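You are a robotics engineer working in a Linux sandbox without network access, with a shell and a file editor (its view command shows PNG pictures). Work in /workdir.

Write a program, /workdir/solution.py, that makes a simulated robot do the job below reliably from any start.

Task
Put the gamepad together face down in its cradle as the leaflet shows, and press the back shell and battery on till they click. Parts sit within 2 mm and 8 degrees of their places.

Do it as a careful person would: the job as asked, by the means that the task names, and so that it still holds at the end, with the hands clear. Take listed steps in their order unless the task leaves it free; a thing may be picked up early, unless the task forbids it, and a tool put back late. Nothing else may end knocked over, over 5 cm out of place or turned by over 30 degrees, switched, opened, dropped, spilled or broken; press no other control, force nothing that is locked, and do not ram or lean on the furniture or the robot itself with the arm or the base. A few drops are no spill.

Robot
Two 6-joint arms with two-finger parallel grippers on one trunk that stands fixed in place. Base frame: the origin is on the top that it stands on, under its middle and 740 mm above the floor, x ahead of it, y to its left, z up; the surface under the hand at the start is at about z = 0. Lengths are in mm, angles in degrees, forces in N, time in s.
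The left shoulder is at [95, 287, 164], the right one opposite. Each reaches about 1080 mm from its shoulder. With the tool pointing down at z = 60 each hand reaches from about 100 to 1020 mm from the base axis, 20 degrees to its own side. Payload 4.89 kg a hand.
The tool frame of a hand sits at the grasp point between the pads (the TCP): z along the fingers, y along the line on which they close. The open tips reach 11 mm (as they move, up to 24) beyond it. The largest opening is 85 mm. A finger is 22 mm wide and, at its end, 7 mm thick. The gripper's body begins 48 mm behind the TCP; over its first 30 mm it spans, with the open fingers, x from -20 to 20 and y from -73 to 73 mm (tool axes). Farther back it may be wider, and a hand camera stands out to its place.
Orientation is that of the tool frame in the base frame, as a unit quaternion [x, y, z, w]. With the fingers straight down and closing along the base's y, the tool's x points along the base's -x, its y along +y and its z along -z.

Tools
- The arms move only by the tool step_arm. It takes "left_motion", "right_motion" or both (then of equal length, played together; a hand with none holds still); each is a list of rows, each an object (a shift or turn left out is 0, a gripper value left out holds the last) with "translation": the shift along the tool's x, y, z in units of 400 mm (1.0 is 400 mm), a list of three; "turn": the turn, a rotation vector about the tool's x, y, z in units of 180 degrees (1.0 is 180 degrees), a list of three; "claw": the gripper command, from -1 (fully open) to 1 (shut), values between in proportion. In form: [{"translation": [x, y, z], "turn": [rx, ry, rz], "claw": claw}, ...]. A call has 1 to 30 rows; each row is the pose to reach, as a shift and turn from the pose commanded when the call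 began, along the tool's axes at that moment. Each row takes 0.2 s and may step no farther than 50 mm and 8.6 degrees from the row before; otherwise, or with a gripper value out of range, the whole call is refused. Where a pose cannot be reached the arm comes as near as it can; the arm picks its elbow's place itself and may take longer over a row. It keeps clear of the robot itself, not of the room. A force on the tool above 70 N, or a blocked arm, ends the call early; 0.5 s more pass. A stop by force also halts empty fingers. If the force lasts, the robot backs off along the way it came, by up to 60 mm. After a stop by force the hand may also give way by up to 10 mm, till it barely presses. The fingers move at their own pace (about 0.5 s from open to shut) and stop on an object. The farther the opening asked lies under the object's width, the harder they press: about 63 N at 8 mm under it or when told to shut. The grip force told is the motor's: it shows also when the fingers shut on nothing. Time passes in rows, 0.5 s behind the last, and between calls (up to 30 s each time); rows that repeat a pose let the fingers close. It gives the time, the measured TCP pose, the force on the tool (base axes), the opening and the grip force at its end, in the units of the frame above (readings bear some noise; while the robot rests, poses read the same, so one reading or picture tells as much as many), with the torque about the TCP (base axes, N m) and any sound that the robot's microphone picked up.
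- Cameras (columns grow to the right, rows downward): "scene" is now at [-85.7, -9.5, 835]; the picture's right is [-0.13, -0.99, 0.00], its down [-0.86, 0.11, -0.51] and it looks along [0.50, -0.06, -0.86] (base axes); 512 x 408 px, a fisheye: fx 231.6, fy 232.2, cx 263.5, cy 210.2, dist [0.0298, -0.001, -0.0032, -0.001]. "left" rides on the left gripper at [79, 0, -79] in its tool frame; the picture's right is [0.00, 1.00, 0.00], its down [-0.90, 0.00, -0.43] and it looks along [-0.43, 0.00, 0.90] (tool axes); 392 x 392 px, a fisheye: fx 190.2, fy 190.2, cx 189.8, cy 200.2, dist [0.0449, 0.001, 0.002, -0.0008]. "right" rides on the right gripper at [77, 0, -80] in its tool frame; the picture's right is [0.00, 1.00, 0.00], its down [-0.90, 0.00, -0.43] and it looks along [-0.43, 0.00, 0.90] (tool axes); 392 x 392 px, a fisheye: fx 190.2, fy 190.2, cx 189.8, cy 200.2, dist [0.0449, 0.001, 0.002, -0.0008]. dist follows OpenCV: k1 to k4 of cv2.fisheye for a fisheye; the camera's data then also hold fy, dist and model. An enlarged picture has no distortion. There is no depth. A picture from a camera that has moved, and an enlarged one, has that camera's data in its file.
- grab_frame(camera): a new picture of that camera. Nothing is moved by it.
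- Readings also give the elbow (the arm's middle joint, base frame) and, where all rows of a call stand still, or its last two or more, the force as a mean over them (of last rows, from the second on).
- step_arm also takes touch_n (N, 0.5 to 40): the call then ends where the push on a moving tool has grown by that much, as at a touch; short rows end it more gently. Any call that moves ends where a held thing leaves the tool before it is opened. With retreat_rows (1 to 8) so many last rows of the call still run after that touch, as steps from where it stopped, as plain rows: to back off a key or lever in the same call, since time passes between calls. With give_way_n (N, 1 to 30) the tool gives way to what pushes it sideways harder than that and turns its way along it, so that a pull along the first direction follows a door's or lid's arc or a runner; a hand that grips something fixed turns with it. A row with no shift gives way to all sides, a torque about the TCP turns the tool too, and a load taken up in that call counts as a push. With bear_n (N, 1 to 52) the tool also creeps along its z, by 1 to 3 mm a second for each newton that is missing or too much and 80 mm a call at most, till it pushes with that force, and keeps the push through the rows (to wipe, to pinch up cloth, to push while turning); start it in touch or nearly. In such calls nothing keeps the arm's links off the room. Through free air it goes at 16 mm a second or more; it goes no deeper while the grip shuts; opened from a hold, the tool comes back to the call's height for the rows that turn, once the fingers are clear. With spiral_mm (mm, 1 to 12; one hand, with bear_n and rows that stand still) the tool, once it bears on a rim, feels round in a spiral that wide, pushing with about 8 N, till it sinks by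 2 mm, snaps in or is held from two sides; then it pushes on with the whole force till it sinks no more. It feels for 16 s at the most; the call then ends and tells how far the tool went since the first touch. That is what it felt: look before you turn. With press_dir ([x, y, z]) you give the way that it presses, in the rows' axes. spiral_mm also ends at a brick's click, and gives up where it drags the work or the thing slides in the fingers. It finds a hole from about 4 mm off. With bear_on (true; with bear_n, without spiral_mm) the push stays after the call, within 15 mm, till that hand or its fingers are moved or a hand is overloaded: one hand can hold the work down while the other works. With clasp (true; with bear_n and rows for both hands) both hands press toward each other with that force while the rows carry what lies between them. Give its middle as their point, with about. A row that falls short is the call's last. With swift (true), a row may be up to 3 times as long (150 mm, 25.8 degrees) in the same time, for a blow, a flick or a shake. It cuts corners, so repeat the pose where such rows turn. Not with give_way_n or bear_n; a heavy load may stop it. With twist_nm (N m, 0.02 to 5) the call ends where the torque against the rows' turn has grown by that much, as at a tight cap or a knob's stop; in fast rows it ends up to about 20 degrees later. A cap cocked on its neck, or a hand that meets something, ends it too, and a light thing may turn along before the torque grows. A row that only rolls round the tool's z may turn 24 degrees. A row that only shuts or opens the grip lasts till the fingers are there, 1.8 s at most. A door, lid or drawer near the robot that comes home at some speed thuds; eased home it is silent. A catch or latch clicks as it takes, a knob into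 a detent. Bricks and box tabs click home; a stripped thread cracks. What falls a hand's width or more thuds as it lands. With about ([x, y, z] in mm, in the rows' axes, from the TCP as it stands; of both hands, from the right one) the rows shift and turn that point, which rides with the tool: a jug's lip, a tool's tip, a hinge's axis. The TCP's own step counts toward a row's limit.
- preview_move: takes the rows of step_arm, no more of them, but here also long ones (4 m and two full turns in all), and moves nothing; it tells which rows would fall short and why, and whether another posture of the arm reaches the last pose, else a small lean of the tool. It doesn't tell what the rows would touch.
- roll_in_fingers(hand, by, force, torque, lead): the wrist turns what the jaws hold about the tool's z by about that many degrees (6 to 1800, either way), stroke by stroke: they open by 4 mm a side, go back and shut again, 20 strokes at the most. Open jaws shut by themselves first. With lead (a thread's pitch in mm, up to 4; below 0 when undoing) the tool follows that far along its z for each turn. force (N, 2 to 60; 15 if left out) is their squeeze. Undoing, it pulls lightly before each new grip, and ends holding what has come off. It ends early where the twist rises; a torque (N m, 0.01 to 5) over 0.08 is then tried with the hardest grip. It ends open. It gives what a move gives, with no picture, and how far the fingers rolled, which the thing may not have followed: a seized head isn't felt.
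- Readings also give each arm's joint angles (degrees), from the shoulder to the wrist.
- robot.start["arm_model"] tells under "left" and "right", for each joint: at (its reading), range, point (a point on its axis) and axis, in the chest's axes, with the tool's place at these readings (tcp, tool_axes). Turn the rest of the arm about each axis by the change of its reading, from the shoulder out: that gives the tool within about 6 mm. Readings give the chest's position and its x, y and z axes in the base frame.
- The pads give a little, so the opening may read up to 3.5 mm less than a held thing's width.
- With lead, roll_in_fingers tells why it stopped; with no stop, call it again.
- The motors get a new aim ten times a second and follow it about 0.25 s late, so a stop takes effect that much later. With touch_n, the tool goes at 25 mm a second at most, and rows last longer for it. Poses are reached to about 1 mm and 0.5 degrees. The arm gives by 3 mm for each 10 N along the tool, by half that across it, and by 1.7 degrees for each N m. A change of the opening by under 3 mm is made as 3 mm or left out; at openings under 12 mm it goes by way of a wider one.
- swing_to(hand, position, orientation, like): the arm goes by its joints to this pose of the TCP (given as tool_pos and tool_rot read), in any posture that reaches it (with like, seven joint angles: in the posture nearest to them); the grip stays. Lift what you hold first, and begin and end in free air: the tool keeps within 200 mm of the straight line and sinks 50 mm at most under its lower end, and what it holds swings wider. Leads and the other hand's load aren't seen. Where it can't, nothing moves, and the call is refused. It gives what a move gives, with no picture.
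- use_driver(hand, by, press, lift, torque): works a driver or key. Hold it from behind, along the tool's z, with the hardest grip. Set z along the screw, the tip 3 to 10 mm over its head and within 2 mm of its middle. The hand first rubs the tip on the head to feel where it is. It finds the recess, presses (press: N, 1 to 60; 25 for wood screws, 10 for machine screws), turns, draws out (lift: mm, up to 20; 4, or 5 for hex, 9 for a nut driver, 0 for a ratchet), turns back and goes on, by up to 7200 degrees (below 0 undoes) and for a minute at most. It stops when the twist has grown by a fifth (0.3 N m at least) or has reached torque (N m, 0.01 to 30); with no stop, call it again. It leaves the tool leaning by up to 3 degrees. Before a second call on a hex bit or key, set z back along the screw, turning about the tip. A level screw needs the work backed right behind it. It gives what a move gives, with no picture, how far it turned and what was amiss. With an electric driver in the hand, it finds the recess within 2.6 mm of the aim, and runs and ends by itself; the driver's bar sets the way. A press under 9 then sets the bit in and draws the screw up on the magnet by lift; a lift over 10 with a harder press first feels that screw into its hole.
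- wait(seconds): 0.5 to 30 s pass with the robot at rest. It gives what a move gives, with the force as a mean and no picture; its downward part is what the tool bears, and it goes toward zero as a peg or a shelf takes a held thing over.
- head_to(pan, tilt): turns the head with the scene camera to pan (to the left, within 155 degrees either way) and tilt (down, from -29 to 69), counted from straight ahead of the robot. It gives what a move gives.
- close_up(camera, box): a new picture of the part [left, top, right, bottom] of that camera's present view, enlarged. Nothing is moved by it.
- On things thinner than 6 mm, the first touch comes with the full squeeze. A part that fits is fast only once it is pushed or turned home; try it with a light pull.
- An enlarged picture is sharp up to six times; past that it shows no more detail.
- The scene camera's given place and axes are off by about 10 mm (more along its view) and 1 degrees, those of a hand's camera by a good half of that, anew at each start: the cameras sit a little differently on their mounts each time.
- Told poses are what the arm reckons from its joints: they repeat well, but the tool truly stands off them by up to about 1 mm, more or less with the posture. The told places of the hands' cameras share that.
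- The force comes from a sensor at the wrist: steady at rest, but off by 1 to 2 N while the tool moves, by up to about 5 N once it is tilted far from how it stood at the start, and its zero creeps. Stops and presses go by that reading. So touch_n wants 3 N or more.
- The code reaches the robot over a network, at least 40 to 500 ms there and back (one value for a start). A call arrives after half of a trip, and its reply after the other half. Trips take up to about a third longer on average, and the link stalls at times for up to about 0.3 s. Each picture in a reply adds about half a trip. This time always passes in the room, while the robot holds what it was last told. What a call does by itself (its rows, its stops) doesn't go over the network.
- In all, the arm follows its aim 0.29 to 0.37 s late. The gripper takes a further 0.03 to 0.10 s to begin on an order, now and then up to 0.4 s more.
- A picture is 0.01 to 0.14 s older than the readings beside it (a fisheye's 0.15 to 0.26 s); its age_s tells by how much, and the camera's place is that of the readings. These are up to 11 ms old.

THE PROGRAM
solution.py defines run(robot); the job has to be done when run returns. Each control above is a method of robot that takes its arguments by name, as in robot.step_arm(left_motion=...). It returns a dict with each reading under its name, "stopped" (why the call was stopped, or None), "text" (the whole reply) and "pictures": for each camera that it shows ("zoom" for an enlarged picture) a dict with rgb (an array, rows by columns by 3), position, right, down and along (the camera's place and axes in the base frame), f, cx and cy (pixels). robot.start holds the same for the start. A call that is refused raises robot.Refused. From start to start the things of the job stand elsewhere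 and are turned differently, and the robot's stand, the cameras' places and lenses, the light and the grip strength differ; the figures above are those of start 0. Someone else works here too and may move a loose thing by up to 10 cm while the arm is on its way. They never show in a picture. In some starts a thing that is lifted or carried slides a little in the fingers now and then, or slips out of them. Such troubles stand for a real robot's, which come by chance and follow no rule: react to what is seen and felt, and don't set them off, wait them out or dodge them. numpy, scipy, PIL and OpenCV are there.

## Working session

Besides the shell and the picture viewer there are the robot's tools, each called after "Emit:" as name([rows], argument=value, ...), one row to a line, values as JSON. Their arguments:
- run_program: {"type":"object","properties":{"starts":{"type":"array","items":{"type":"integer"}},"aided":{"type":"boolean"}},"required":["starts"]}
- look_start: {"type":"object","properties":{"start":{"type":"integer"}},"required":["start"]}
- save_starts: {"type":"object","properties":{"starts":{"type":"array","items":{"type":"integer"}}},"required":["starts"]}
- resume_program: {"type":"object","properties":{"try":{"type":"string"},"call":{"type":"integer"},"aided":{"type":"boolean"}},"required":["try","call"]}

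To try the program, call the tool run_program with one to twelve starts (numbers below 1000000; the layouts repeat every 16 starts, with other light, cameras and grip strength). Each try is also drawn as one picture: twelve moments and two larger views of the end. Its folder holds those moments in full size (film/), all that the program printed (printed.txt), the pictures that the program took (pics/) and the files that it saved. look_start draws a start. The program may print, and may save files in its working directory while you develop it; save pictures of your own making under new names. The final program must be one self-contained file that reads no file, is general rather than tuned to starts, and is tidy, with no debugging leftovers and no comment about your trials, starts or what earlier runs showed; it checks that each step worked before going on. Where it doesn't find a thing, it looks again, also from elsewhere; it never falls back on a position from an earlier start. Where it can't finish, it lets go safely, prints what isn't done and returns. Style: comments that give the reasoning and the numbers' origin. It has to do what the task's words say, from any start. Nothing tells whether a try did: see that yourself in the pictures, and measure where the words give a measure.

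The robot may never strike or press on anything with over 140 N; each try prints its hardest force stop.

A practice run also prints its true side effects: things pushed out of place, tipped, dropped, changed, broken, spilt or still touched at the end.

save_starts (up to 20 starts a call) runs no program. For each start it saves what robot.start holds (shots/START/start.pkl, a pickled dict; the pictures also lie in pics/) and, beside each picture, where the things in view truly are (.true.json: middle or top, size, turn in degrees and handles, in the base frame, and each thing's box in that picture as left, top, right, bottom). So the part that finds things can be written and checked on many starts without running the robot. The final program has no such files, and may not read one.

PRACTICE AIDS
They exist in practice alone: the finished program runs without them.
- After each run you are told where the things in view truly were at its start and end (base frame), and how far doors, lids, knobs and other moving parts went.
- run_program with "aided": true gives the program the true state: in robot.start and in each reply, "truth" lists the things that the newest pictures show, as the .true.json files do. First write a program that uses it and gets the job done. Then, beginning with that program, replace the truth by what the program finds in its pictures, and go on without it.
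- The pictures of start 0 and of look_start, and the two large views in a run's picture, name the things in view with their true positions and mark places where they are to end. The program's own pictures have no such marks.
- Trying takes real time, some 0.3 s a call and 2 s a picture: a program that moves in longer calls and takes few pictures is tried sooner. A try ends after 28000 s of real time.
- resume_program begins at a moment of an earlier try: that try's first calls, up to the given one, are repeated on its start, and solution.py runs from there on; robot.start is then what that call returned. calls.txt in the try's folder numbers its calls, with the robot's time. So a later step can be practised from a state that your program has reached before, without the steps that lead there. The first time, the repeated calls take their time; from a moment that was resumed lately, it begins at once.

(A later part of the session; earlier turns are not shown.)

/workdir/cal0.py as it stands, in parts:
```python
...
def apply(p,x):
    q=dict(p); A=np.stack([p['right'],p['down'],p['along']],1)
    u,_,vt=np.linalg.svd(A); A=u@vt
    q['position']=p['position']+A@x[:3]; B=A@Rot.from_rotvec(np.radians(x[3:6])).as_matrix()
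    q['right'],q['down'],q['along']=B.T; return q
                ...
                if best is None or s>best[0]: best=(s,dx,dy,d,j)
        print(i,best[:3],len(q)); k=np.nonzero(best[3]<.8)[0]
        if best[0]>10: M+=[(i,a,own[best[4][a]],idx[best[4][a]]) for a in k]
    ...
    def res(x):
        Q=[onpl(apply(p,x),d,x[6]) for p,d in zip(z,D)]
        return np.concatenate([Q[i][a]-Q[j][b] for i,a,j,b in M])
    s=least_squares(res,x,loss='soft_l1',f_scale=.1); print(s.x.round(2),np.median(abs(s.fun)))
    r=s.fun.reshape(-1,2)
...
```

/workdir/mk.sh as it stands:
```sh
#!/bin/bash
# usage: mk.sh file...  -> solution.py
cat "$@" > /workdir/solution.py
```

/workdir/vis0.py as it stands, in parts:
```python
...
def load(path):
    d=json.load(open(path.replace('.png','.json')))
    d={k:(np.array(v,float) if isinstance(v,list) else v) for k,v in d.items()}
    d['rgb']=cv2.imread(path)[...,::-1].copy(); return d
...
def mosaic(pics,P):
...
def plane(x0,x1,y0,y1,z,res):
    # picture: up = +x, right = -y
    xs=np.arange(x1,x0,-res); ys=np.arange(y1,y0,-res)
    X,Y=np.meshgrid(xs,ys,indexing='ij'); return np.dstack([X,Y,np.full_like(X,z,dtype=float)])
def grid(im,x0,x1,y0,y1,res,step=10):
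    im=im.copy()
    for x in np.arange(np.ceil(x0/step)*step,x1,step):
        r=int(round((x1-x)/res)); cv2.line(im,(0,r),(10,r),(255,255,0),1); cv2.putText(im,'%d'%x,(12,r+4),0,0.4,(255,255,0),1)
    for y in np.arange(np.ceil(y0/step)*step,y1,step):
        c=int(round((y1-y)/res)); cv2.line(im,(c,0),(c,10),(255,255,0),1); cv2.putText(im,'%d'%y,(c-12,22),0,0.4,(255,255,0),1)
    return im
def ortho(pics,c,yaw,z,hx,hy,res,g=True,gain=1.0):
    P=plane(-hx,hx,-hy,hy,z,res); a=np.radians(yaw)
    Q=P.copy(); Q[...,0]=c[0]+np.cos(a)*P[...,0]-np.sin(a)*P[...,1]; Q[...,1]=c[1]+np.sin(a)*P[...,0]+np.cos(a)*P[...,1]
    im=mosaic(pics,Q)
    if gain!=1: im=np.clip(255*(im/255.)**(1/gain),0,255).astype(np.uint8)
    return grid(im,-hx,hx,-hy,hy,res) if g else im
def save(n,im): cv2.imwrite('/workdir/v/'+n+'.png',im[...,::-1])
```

```bash
cd /workdir; python3 - <<'E'
import re
s=open('cal0.py').read()
s=s.replace("q['position']=p['position']+A@x[:3]","q['position']=p['position']-np.array([-1.61,-.4,-.48])+A@x[:3]")
s=s.replace("s=least_squares(res,x,loss='soft_l1',f_scale=.1); print(s.x.round(2),np.median(abs(s.fun)))","s=least_squares(lambda x:np.r_[res(x),100*(x[2]+10.3)],x,loss='soft_l1',f_scale=.1); s.fun=s.fun[:-1]; print(s.x.round(2),np.median(abs(s.fun)))")
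s=s.replace("print(i,best[:3],len(q)); ","")
open('cal0.py','w').write(s)
E
python3 cal0.py; python3 - <<'E'
import pickle
from cal0 import *
Z=pickle.load(open('runs/006_start2/z.pkl','rb'))
x=np.load('cal2.npy')
C={k:[apply(p,x) for p in v] for k,v in Z.items()}
pickle.dump(C,open('C6.pkl','wb'))
z=C['board']
a=ortho(z[:2],[300,-210],0,x[6],27,80,0.125)
z=C['face']
save('a',np.vstack([a,ortho(z[:3],[401,214],10,22,45,80,0.125)]))
E
```

```text
[73, 44, 55, 42, 64, 42, 58, 39, 61, 43, 73, 44, 80, 53] [864, 865, 863, 856, 865, 868, 892, 842, 953, 747, 848, 877, 783, 961]
[  2.47   0.52 -10.3    0.21  -0.33  -0.29  21.38] 0.09606290220290248
2 [-0.07  0.06]; 3 [-0.03  0.22]; 4 [0.01 0.01]; 5 [0.09 0.16]; 6 [-0.44 -0.29]; 7 [-0.4  -0.09]; 8 [-0.04  0.14]; 9 [-0.01  0.17]; 10 [-0.06 -0.  ]; 11 [0.06 0.18]; 12 [-0.12  0.16]; 13 [0.05 0.21]; 
```

View /workdir/v/a.png

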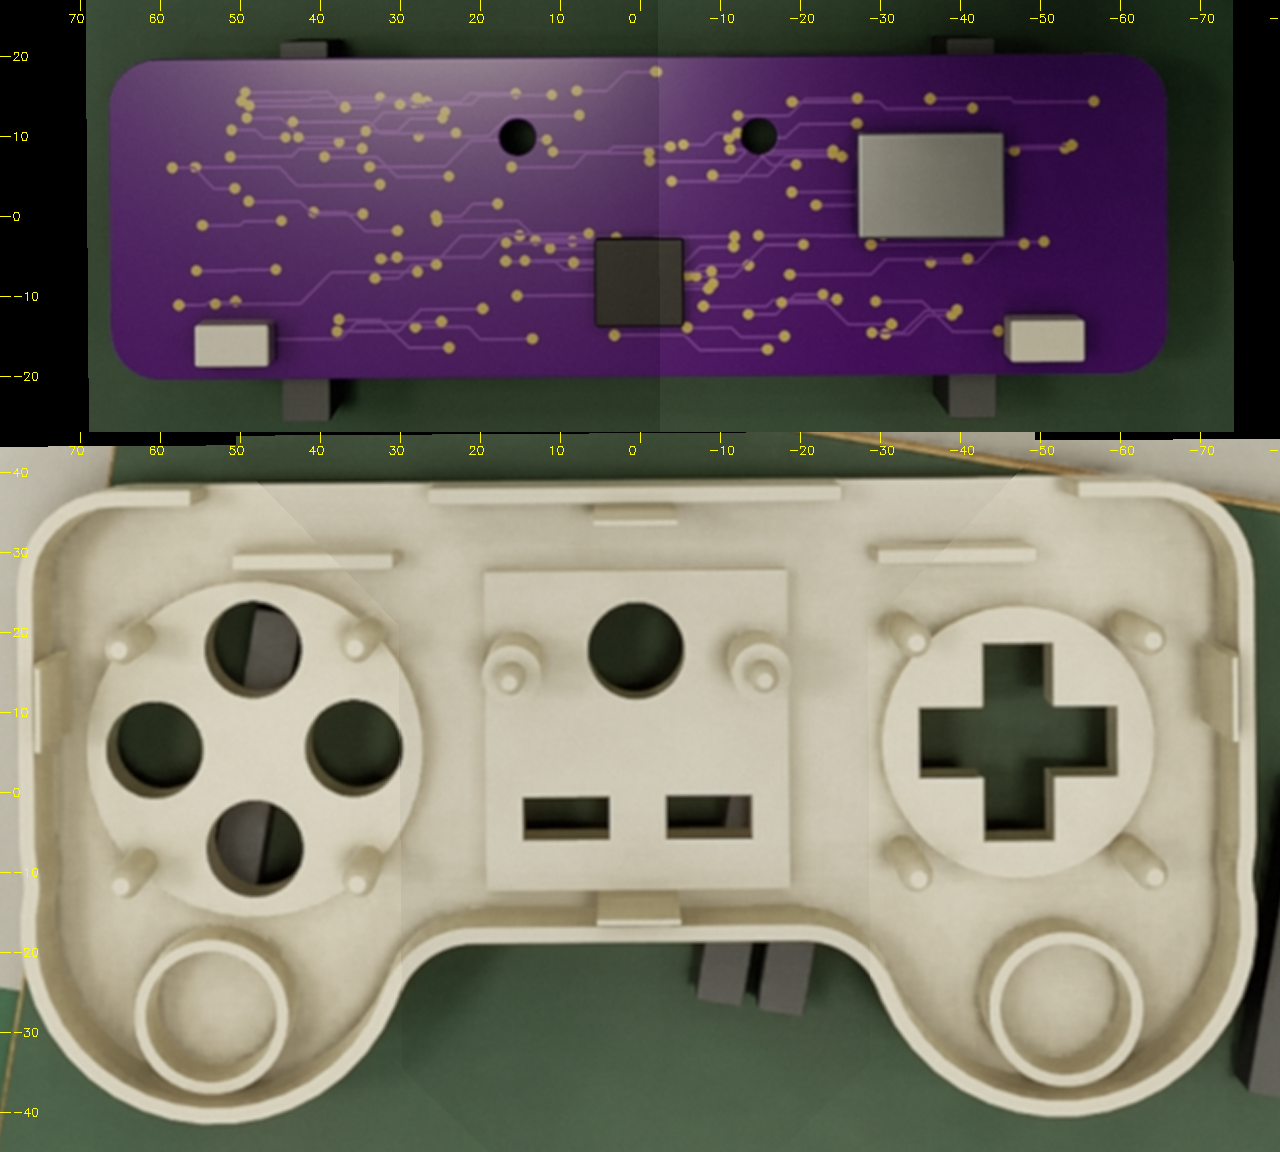

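```bash
cd /workdir; cat >> vis0.py <<'E'
def vert(pics,c,yaw,off,u0,u1,z0,z1,res,gain=1.0,step=5):
    # vertical plane normal to direction yaw, through c+off*dir; columns = lateral (left positive), rows = z
    a=np.radians(yaw); d=np.array([np.cos(a),np.sin(a),0]); l=np.array([-d[1],d[0],0])
    Zs,U=np.meshgrid(np.arange(z1,z0,-res),np.arange(u1,u0,-res),indexing='ij')
    P=np.array([c[0],c[1],0])+off*d+U[...,None]*l+Zs[...,None]*np.array([0,0,1.])
    im=mosaic(pics,P)
    if gain!=1: im=np.clip(255*(im/255.)**(1/gain),0,255).astype(np.uint8)
    return grid(im,z0,z1,u0,u1,res,step)
def gam(im,g): return np.clip(255*(im/255.)**(1/g),0,255).astype(np.uint8)
def up(p,s=1.5,g=1.0): return gam(cv2.resize(p['rgb'][::-1,::-1],None,fx=s,fy=s,interpolation=cv2.INTER_CUBIC),g)
E
python3 - <<'E'
import pickle
from vis0 import *
C=pickle.load(open('C6.pkl','rb'))
z=C['face']
a=ortho(z[3:6],[401,214],10,22,52,84,0.125)
save('a',a)
save('b',np.vstack([np.hstack([up(C['pads'][1],1.2),up(C['cradle'][2],1.2),up(C['back'][2],1.2)]),np.hstack([up(C['batt'][1],1.2,1.5),up(C['motor'][0],1.2,1.3),up(C['motor'][1],1.2,1.3)])]))
E
```

```text
(no output)
```

View /workdir/v/a.png

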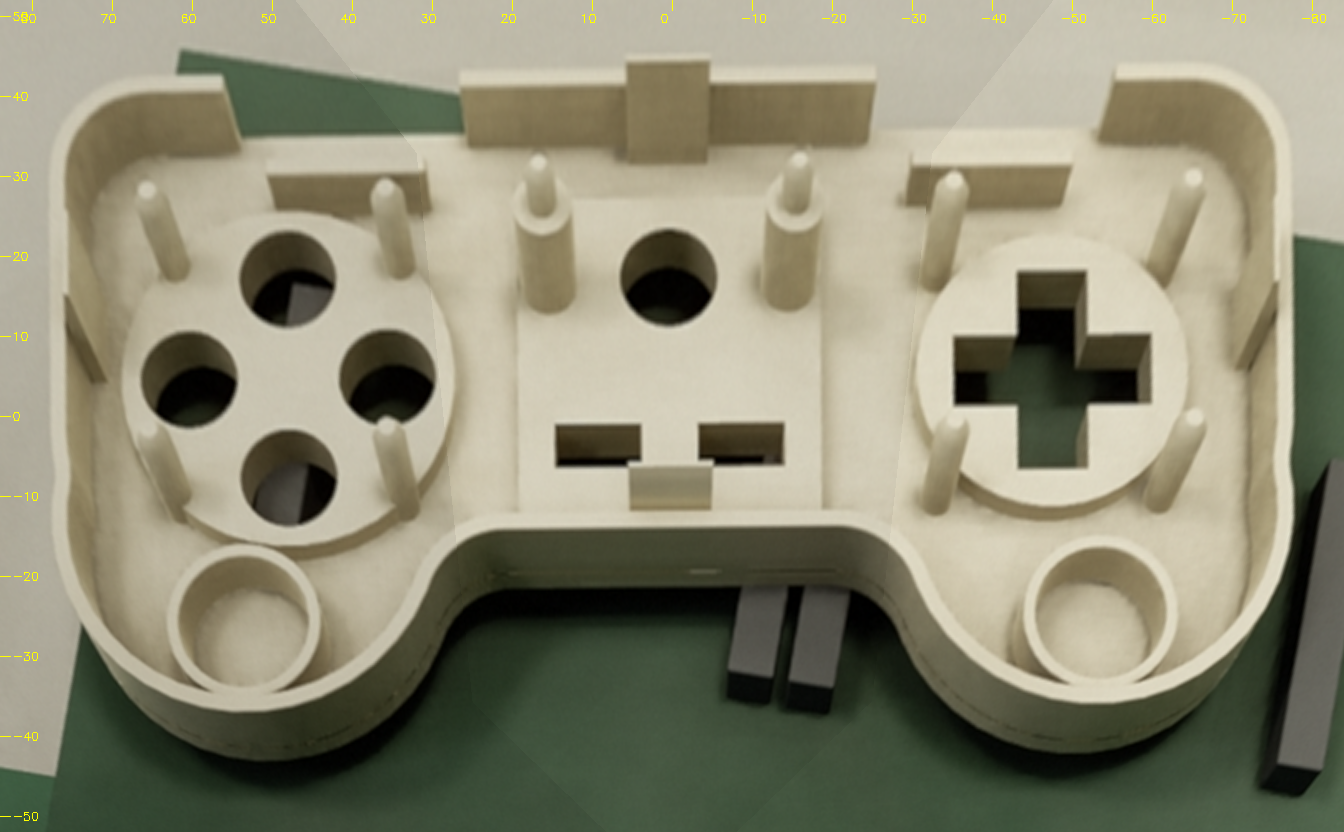

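View /workdir/v/b.png

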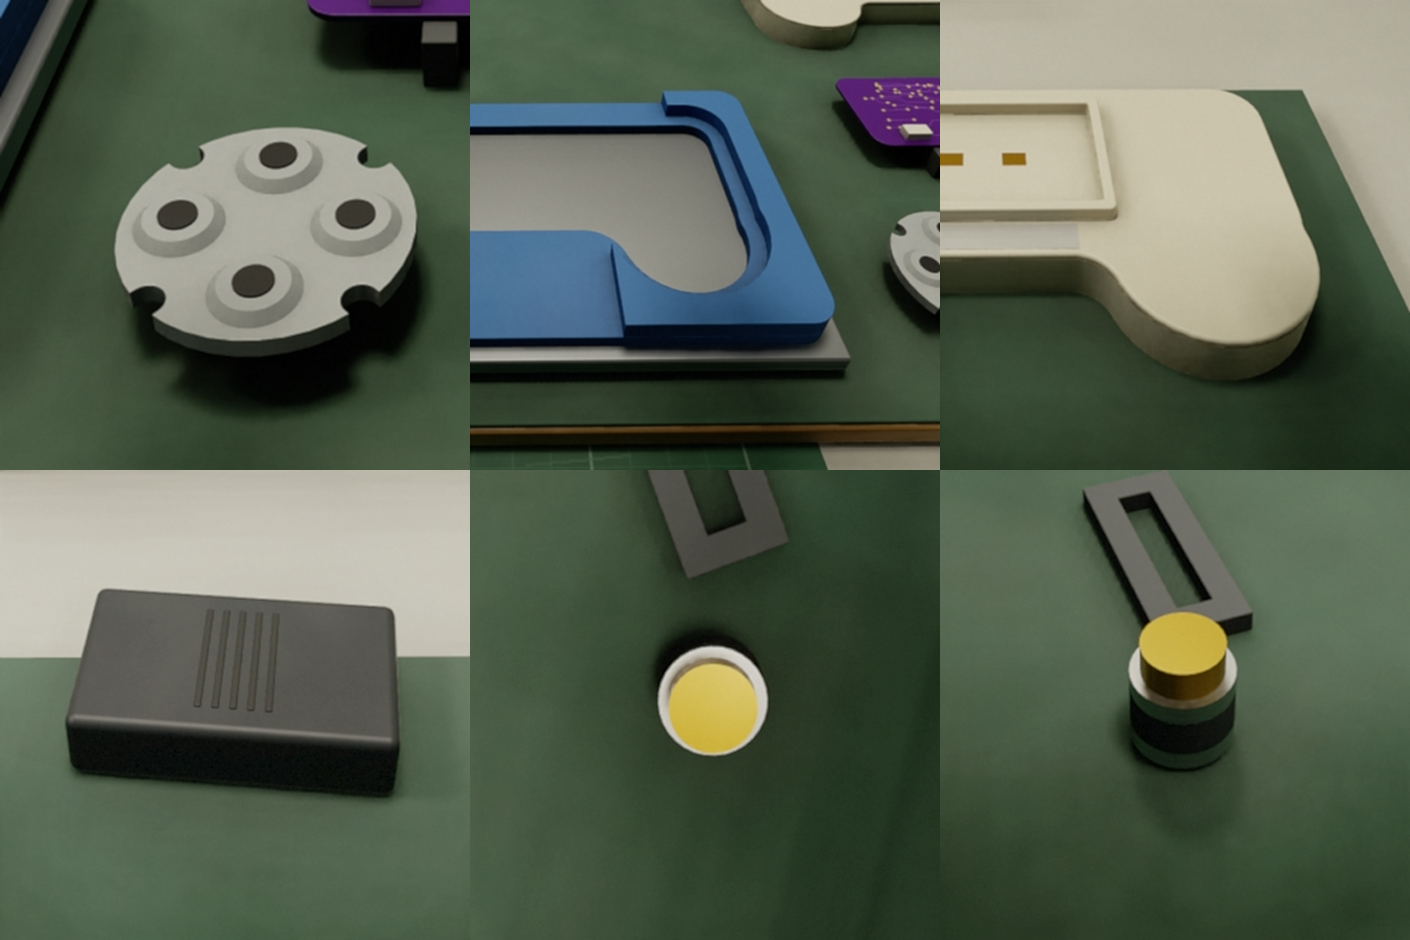

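```bash
cd /workdir; python3 - <<'E'
import pickle
from vis0 import *
ims=[]
for i in (3,1):
    s=pickle.load(open(f'shots/{i}/start.pkl','rb'))
    p=s['pictures']['scene']
    ims.append(grid(mosaic([p],plane(-200,900,-1000,800,0,2.2)),-200,900,-1000,800,2.2,100))
save('a',np.hstack(ims))
E
```

```text
(no output)
```

View /workdir/v/a.png

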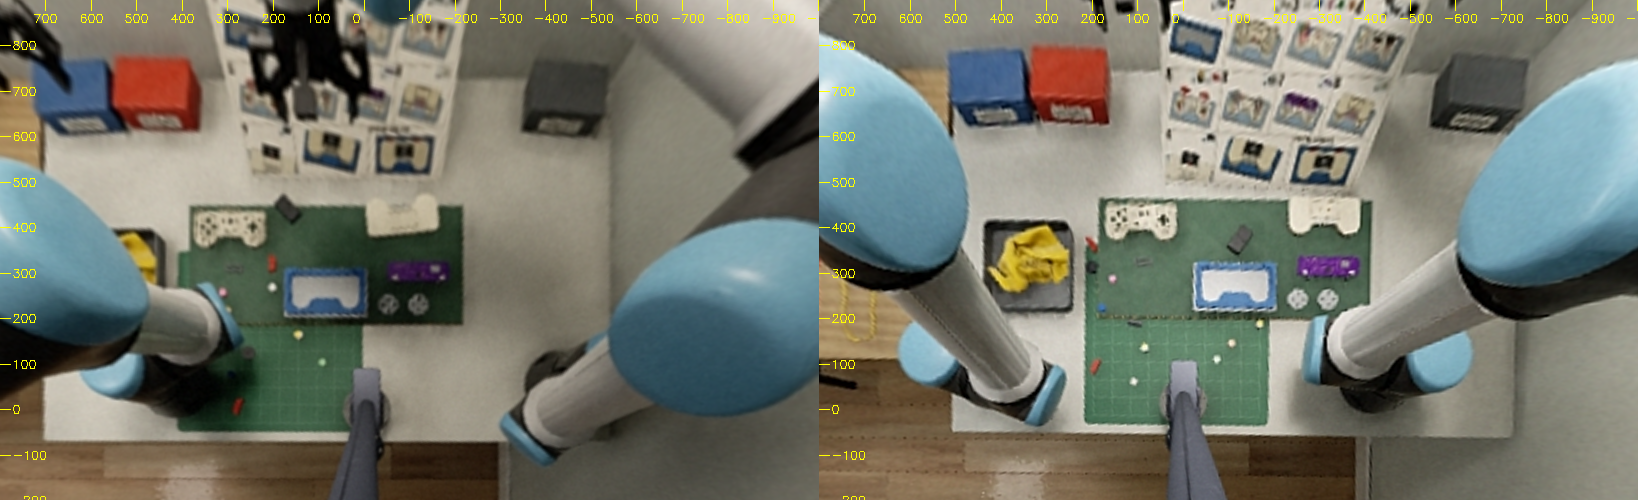

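```bash
cd /workdir
cat > lib0.py <<'E'
import numpy as np, cv2, pickle
from scipy.spatial.transform import Rotation as Rot
np.set_printoptions(precision=2,suppress=True,linewidth=160)
def Rz(a): return Rot.from_euler('z',a,degrees=True).as_matrix()
def Ry(a): return Rot.from_euler('y',a,degrees=True).as_matrix()
def Rx(a): return Rot.from_euler('x',a,degrees=True).as_matrix()
DOWN=np.diag([-1.,1,-1])
def claw(w): return float(np.clip(1-2*w/85,-1,1))
def project(pic,P):
    P=np.asarray(P,float); d=P-pic['position']
    x=d@pic['right']; y=d@pic['down']; z=d@pic['along']
    r=np.hypot(x,y)+1e-9; th=np.arctan2(r,z); k=pic['dist']; t2=th*th
    s=th*(1+t2*(k[0]+t2*(k[1]+t2*(k[2]+t2*k[3]))))/r
    return np.stack([pic['cx']+pic['f']*s*x,pic['cy']+pic['fy']*s*y],-1)
class Bot:
    def __init__(s,robot):
        s.r=robot; s.last=robot.start; s.out={}
    def meas(s,h): return np.array(s.last[h+'_tool_pos'],float),Rot.from_quat(s.last[h+'_tool_rot']).as_matrix()
    def rows(s,h,poses):
        p0,R0=s.meas(h)
        return [{'translation':list(R0.T@(q-p0)/400),'turn':list(Rot.from_matrix(R0.T@Q).as_rotvec()/np.pi)} for q,Q in poses]
    def line(s,p0,R0,p,R,step=45):
        rv=Rot.from_matrix(R0.T@R).as_rotvec()
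        n=int(max(1,np.ceil(np.linalg.norm(p-p0)/step),np.ceil(np.degrees(np.linalg.norm(rv))/7.5)))
        return [(p0+(p-p0)*k/n,R0@Rot.from_rotvec(rv*k/n).as_matrix()) for k in range(1,n+1)]
    def play(s,h,poses,w=None,**kw):
        while poses:
            ch,poses=poses[:30],poses[30:]
            rows=s.rows(h,ch)
            if w is not None:
                for r in rows: r['claw']=claw(w)
            s.last=s.r.step_arm(**{h+'_motion':rows},**kw)
            if s.last['stopped']:
                if 'touch_n' not in kw: print('STOP',s.last['stopped'])
                break
        return s.last
    def move(s,h,p=None,R=None,w=None,step=45,hold=0,**kw):
        p0,R0=s.meas(h)
        p=p0 if p is None else np.array(p,float); R=R0 if R is None else R
        poses=s.line(p0,R0,p,R,step)
        return s.play(h,poses+[poses[-1]]*hold,w,**kw)
    def swing(s,h,deg):
        c=np.array([60,420. if h=='left' else -420,0]); p0,R0=s.meas(h); n=int(abs(deg)/4)+1
        s.play(h,[(c+Rz(deg*k/n)@(p0-c),Rz(deg*k/n)@R0) for k in range(1,n+1)])
    def zoom(s,cam,box): return s.r.close_up(camera=cam,box=[int(b) for b in box])['pictures']['zoom']
    def grab(s,cam): return s.r.grab_frame(camera=cam)['pictures'][cam]
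    def shot(s,h,name,pts,rad):
        st=s.r.start
        c=dict(st['pictures'][h]); p0=np.array(st[h+'_tool_pos']); R0=Rot.from_quat(st[h+'_tool_rot']).as_matrix()
        p,R=s.meas(h); M=R@R0.T
        c['position']=p+M@(c['position']-p0)
        for k in('right','down','along'): c[k]=M@c[k]
        for q in np.array(pts,float):
            uv=project(c,q); r=max(33,190*rad/np.linalg.norm(c['position']-q))
            z=s.zoom(h,np.clip([uv[0]-r,uv[1]-r,uv[0]+r,uv[1]+r],0,392)); z['tool']=(p,R); z['hand']=h; z['w']=s.last[h+'_grip_width']
            s.out.setdefault(name,[]).append(z)
    def look(b,h,target,dist,yaw=0,pitch=25.4,off=0):
        R=Rz(yaw)@Ry(pitch)@DOWN
        a=np.radians(25.4-off)
        al=R@np.array([-np.sin(a),0,np.cos(a)])
        p=np.array(target,float)-dist*al-R@np.array([77,0,-80])
        cur=b.meas(h)[0]
        if np.linalg.norm(cur-p)>60: b.move(h,[cur[0],cur[1],max(cur[2],140)]); b.move(h,[p[0],p[1],max(p[2],140)],R)
        b.move(h,p,R,hold=2)
        e=np.linalg.norm(b.meas(h)[0]-p)
        if e>3: print('short',target,yaw,pitch,e)
E
cat > t1.py <<'E'
def run(robot):
    b=Bot(robot)
    b.move('left',[520,400,400]); b.swing('left',135)
    print(b.last['left_tool_pos'],b.last['left_joint angles'],b.last['left_elbow'])
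    b.move('right',[380,-20,330]); b.move('right',[370,60,150],DOWN)
    for q,yaw in [([122,306,30],180),([122,306,30],90),([46,171,30],170),([87,-21,30],170),([87,-21,30],0),([12,283,30],170)]:
        p0,R0=b.meas('right'); q=np.array(q,float); R=Rz(yaw)@DOWN
        r=robot.preview_move(right_motion=b.rows('right',[(p0,Rz(yaw/2)@DOWN),(p0,R),(q+[0,0,120],R),(q,R)]))
        print(q,yaw,r['text'][:600],[k for k in r if not k.startswith(('left','right','chest'))])
    for w in (85,56,40,30,20,13,0):
        b.move('right',[370,60,42],DOWN,w=w,hold=3)
        b.shot('right','fing',[b.meas('right')[0]+[0,0,-18]],25 if w<40 else 40)
        r=b.move('right',[370,60,15],step=2,touch_n=3)
        print(w,r['right_grip_width'],r['right_tool_pos'],r['right_force'],r['stopped'])
    print(r['text'][:300])
    b.move('right',[370,60,60],w=85)
    for name,q in dict(key=[242,193,15],pink=[240,262,16],motor2=[283,307,8],green=[177,200,6],key2=[161,134,5],strip=[101,209,6],white=[122,306,7],cross=[87,-21,6]).items():
        views=[(70,25),(70,-30),(130,-30)] if q[0]>150 else [(170,10),(170,-30),(130,-25)]
        for yaw,pitch in views:
            b.look('right',q,175,yaw,pitch,12); b.shot('right',name,[q],25)
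    pickle.dump(b.out,open('z.pkl','wb'))
    b.move('right',[300,0,300])
E
./mk.sh lib0.py t1.py
```

```text
(no output)
```

Emit:
run_program(starts=[2])

```text
start 2: the program ran to its end; ended at 135 s after 112 calls; force stops 0; side effects: none; picture: runs/007_start2/film.png
truly, at the start (base frame, mm): gamepad face shell middle [401.0, 214.0, 26.0], turned -80.0 degrees; green gamepad button middle [177.0, 200.0, 6.0], turned 86.0 degrees; pink gamepad button middle [240.0, 262.0, 16.0], turned -132.0 degrees; blue gamepad button middle [138.0, 31.0, 6.0], turned -74.0 degrees; white gamepad button middle [122.0, 306.0, 7.0], turned 137.0 degrees; menu key strip middle [101.0, 209.0, 6.0], turned 1.0 degrees; shoulder key middle [161.0, 134.0, 5.0], turned -176.0 degrees; shoulder key middle [242.0, 193.0, 15.0], turned 42.0 degrees; small vibration motor middle [283.0, 307.0, 8.0], turned 4.0 degrees; small vibration motor middle [300.0, 154.0, 19.0], turned -108.0 degrees; rubber contact pad middle [228.0, -145.0, 21.0], turned -90.0 degrees; rubber contact pad middle [228.0, -210.0, 21.0], turned -90.0 degrees; gamepad circuit board middle [300.0, -210.0, 23.0], turned -90.0 degrees; gamepad back shell middle [395.0, -210.0, 19.0], turned -90.0 degrees; clip-on battery middle [436.0, -56.0, 17.0], turned 85.0 degrees; gamepad leaflet middle [613.0, -20.0, 133.0], turned -88.0 degrees
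truly, at the end (base frame, mm): gamepad face shell middle [401.0, 214.0, 26.0], turned -80.0 degrees; cross key middle [87.0, -21.0, 6.0], turned 145.0 degrees; green gamepad button middle [177.0, 200.0, 6.0], turned 86.0 degrees; pink gamepad button middle [240.0, 262.0, 16.0], turned -132.0 degrees; blue gamepad button middle [138.0, 31.0, 6.0], turned -74.0 degrees; white gamepad button middle [122.0, 306.0, 7.0], turned 137.0 degrees; menu key strip middle [101.0, 209.0, 6.0], turned 1.0 degrees; shoulder key middle [161.0, 134.0, 5.0], turned -176.0 degrees; shoulder key middle [242.0, 193.0, 15.0], turned 42.0 degrees; small vibration motor middle [283.0, 307.0, 8.0], turned 4.0 degrees; small vibration motor middle [300.0, 154.0, 19.0], turned -108.0 degrees; rubber contact pad middle [228.0, -145.0, 21.0], turned -90.0 degrees; rubber contact pad middle [228.0, -210.0, 21.0], turned -90.0 degrees; gamepad circuit board middle [300.0, -210.0, 23.0], turned -90.0 degrees; gamepad back shell middle [395.0, -210.0, 19.0], turned -90.0 degrees; clip-on battery middle [436.0, -56.0, 17.0], turned 85.0 degrees
ictures']
[ 87. -21.  30.] 170 every row is in reach ['stopped', 'text', 'every row is in reach', 'pictures']
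[ 87. -21.  30.] 0 right hand would fall short: row 4 (row 4: the arm would meet the robot's body; short by 75.0 mm and 0.0 degrees; no clear posture reaches the last pose from here; it does with the tool turned by [-11.0, 11.0, 0.0] degrees about the base axes) ['stopped', 'text', 'pictures']
[ 12. 283.  30.] 170 right hand would fall short: row 4 (row 4: the arm would meet the other arm; short by 115.0 mm and 0.0 degrees; no clear posture reaches the last pose from here) ['stopped', 'text', 'pictures']
85 85.3 [370.2, 60.1, 21.2] [-0.4, -0.1, 1.2] stopped in row 13 (right hand): the force on the tool changed by as much as was asked; the commanded pose now lies on the row's line, as far along as the tool got
56 56.4 [370.2, 60.4, 30.2] [0.0, 0.0, 1.1] stopped in row 9 (right hand): the force on the tool changed by as much as was asked; the commanded pose now lies on the row's line, as far along as the tool got
40 40.5 [370.0, 59.3, 33.0] [-0.2, 0.1, 0.8] stopped in row 7 (right hand): the force on the tool changed by as much as was asked; the commanded pose now lies on the row's line, as far along as the tool got
30 30.5 [370.1, 60.6, 33.9] [0.1, -0.1, 1.2] stopped in row 7 (right hand): the force on the tool changed by as much as was asked; the commanded pose now lies on the row's line, as far along as the tool got
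20 20.5 [370.2, 59.9, 34.4] [0.2, 0.3, 0.6] stopped in row 7 (right hand): the force on the tool changed by as much as was asked; the commanded pose now lies on the row's line, as far along as the tool got
13 13.2 [370.0, 60.0, 34.7] [0.1, -0.1, 1.5] stopped in row 6 (right hand): the force on the tool changed by as much as was asked; the commanded pose now lies on the row's line, as far along as the tool got
0 0.0 [370.0, 60.1, 34.2] [-0.1, 0.2, 0.9] stopped in row 7 (right hand): the force on the tool changed by as much as was asked; the commanded pose now lies on the row's line, as far along as the tool got
t: 39.4
left_tool_pos: [-250.5, 759.9, 401.4]
left_tool_rot: [0.925, -0.38, -0.003, 0.003]
left_force: [-0.3, 0.3, 0.5]
left_ft_torque: [-0.04, -0.05, 0.0]
left_grip_width: 85.3
left_grip_force: 0.1
left_joint angles: [-149.1, -6.5, 0.0, 88.2, 82.0, 90.3, -13.8]
left_elbow: [105.2, 401.2, 586.1]
rig
short [283, 307, 8] 70 25 62.7880046117681
short [122, 306, 7] 170 10 60.1396663462757
short [87, -21, 6] 170 10 61.047492033377225
```

```bash
cd /workdir; head -4 runs/007_start2/printed.txt | cut -c1-330; python3 - <<'E'
import pickle
from cal0 import *
Z=pickle.load(open('runs/007_start2/z.pkl','rb'))
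x=np.load('cal2.npy')
C={k:[apply(p,x) for p in v] for k,v in Z.items()}
pickle.dump(C,open('C7.pkl','wb'))
def c(p,g=1.4): 
    q=dict(p); q['rgb']=p['rgb'][56:336,56:336]; return up(q,1.0,g)
ks=['key','pink','motor2','strip','white','cross']
save('a',np.hstack([np.vstack([c(p) for p in C[k]]) for k in ks]))
save('b',np.hstack([up(C['fing'][i],1,2) for i in (2,4,5,6)]))
E
```

```text
[-250.6, 759.9, 401.4] [-149.2, -6.5, 0.0, 88.2, 81.9, 90.2, -13.8] [105.2, 401.2, 586.1]
[122. 306.  30.] 180 right hand would fall short: row 3, 4 (row 3: the arm would meet the other arm; short by 14.0 mm and 0.0 degrees; no clear posture reaches the last pose from here) ['stopped', 'text', 'pictures']
[122. 306.  30.] 90 right hand would fall short: row 4 (row 4: the arm would meet the other arm; short by 56.0 mm and 0.0 degrees; no clear posture reaches the last pose from here; it does with the tool turned by [0.0, 15.0, 0.0] degrees about the base axes) ['stopped', 'text', 'pictures']
[ 46. 171.  30.] 170 every row is in reach ['stopped', 'text', 'every row is in reach', 'pictures']
```

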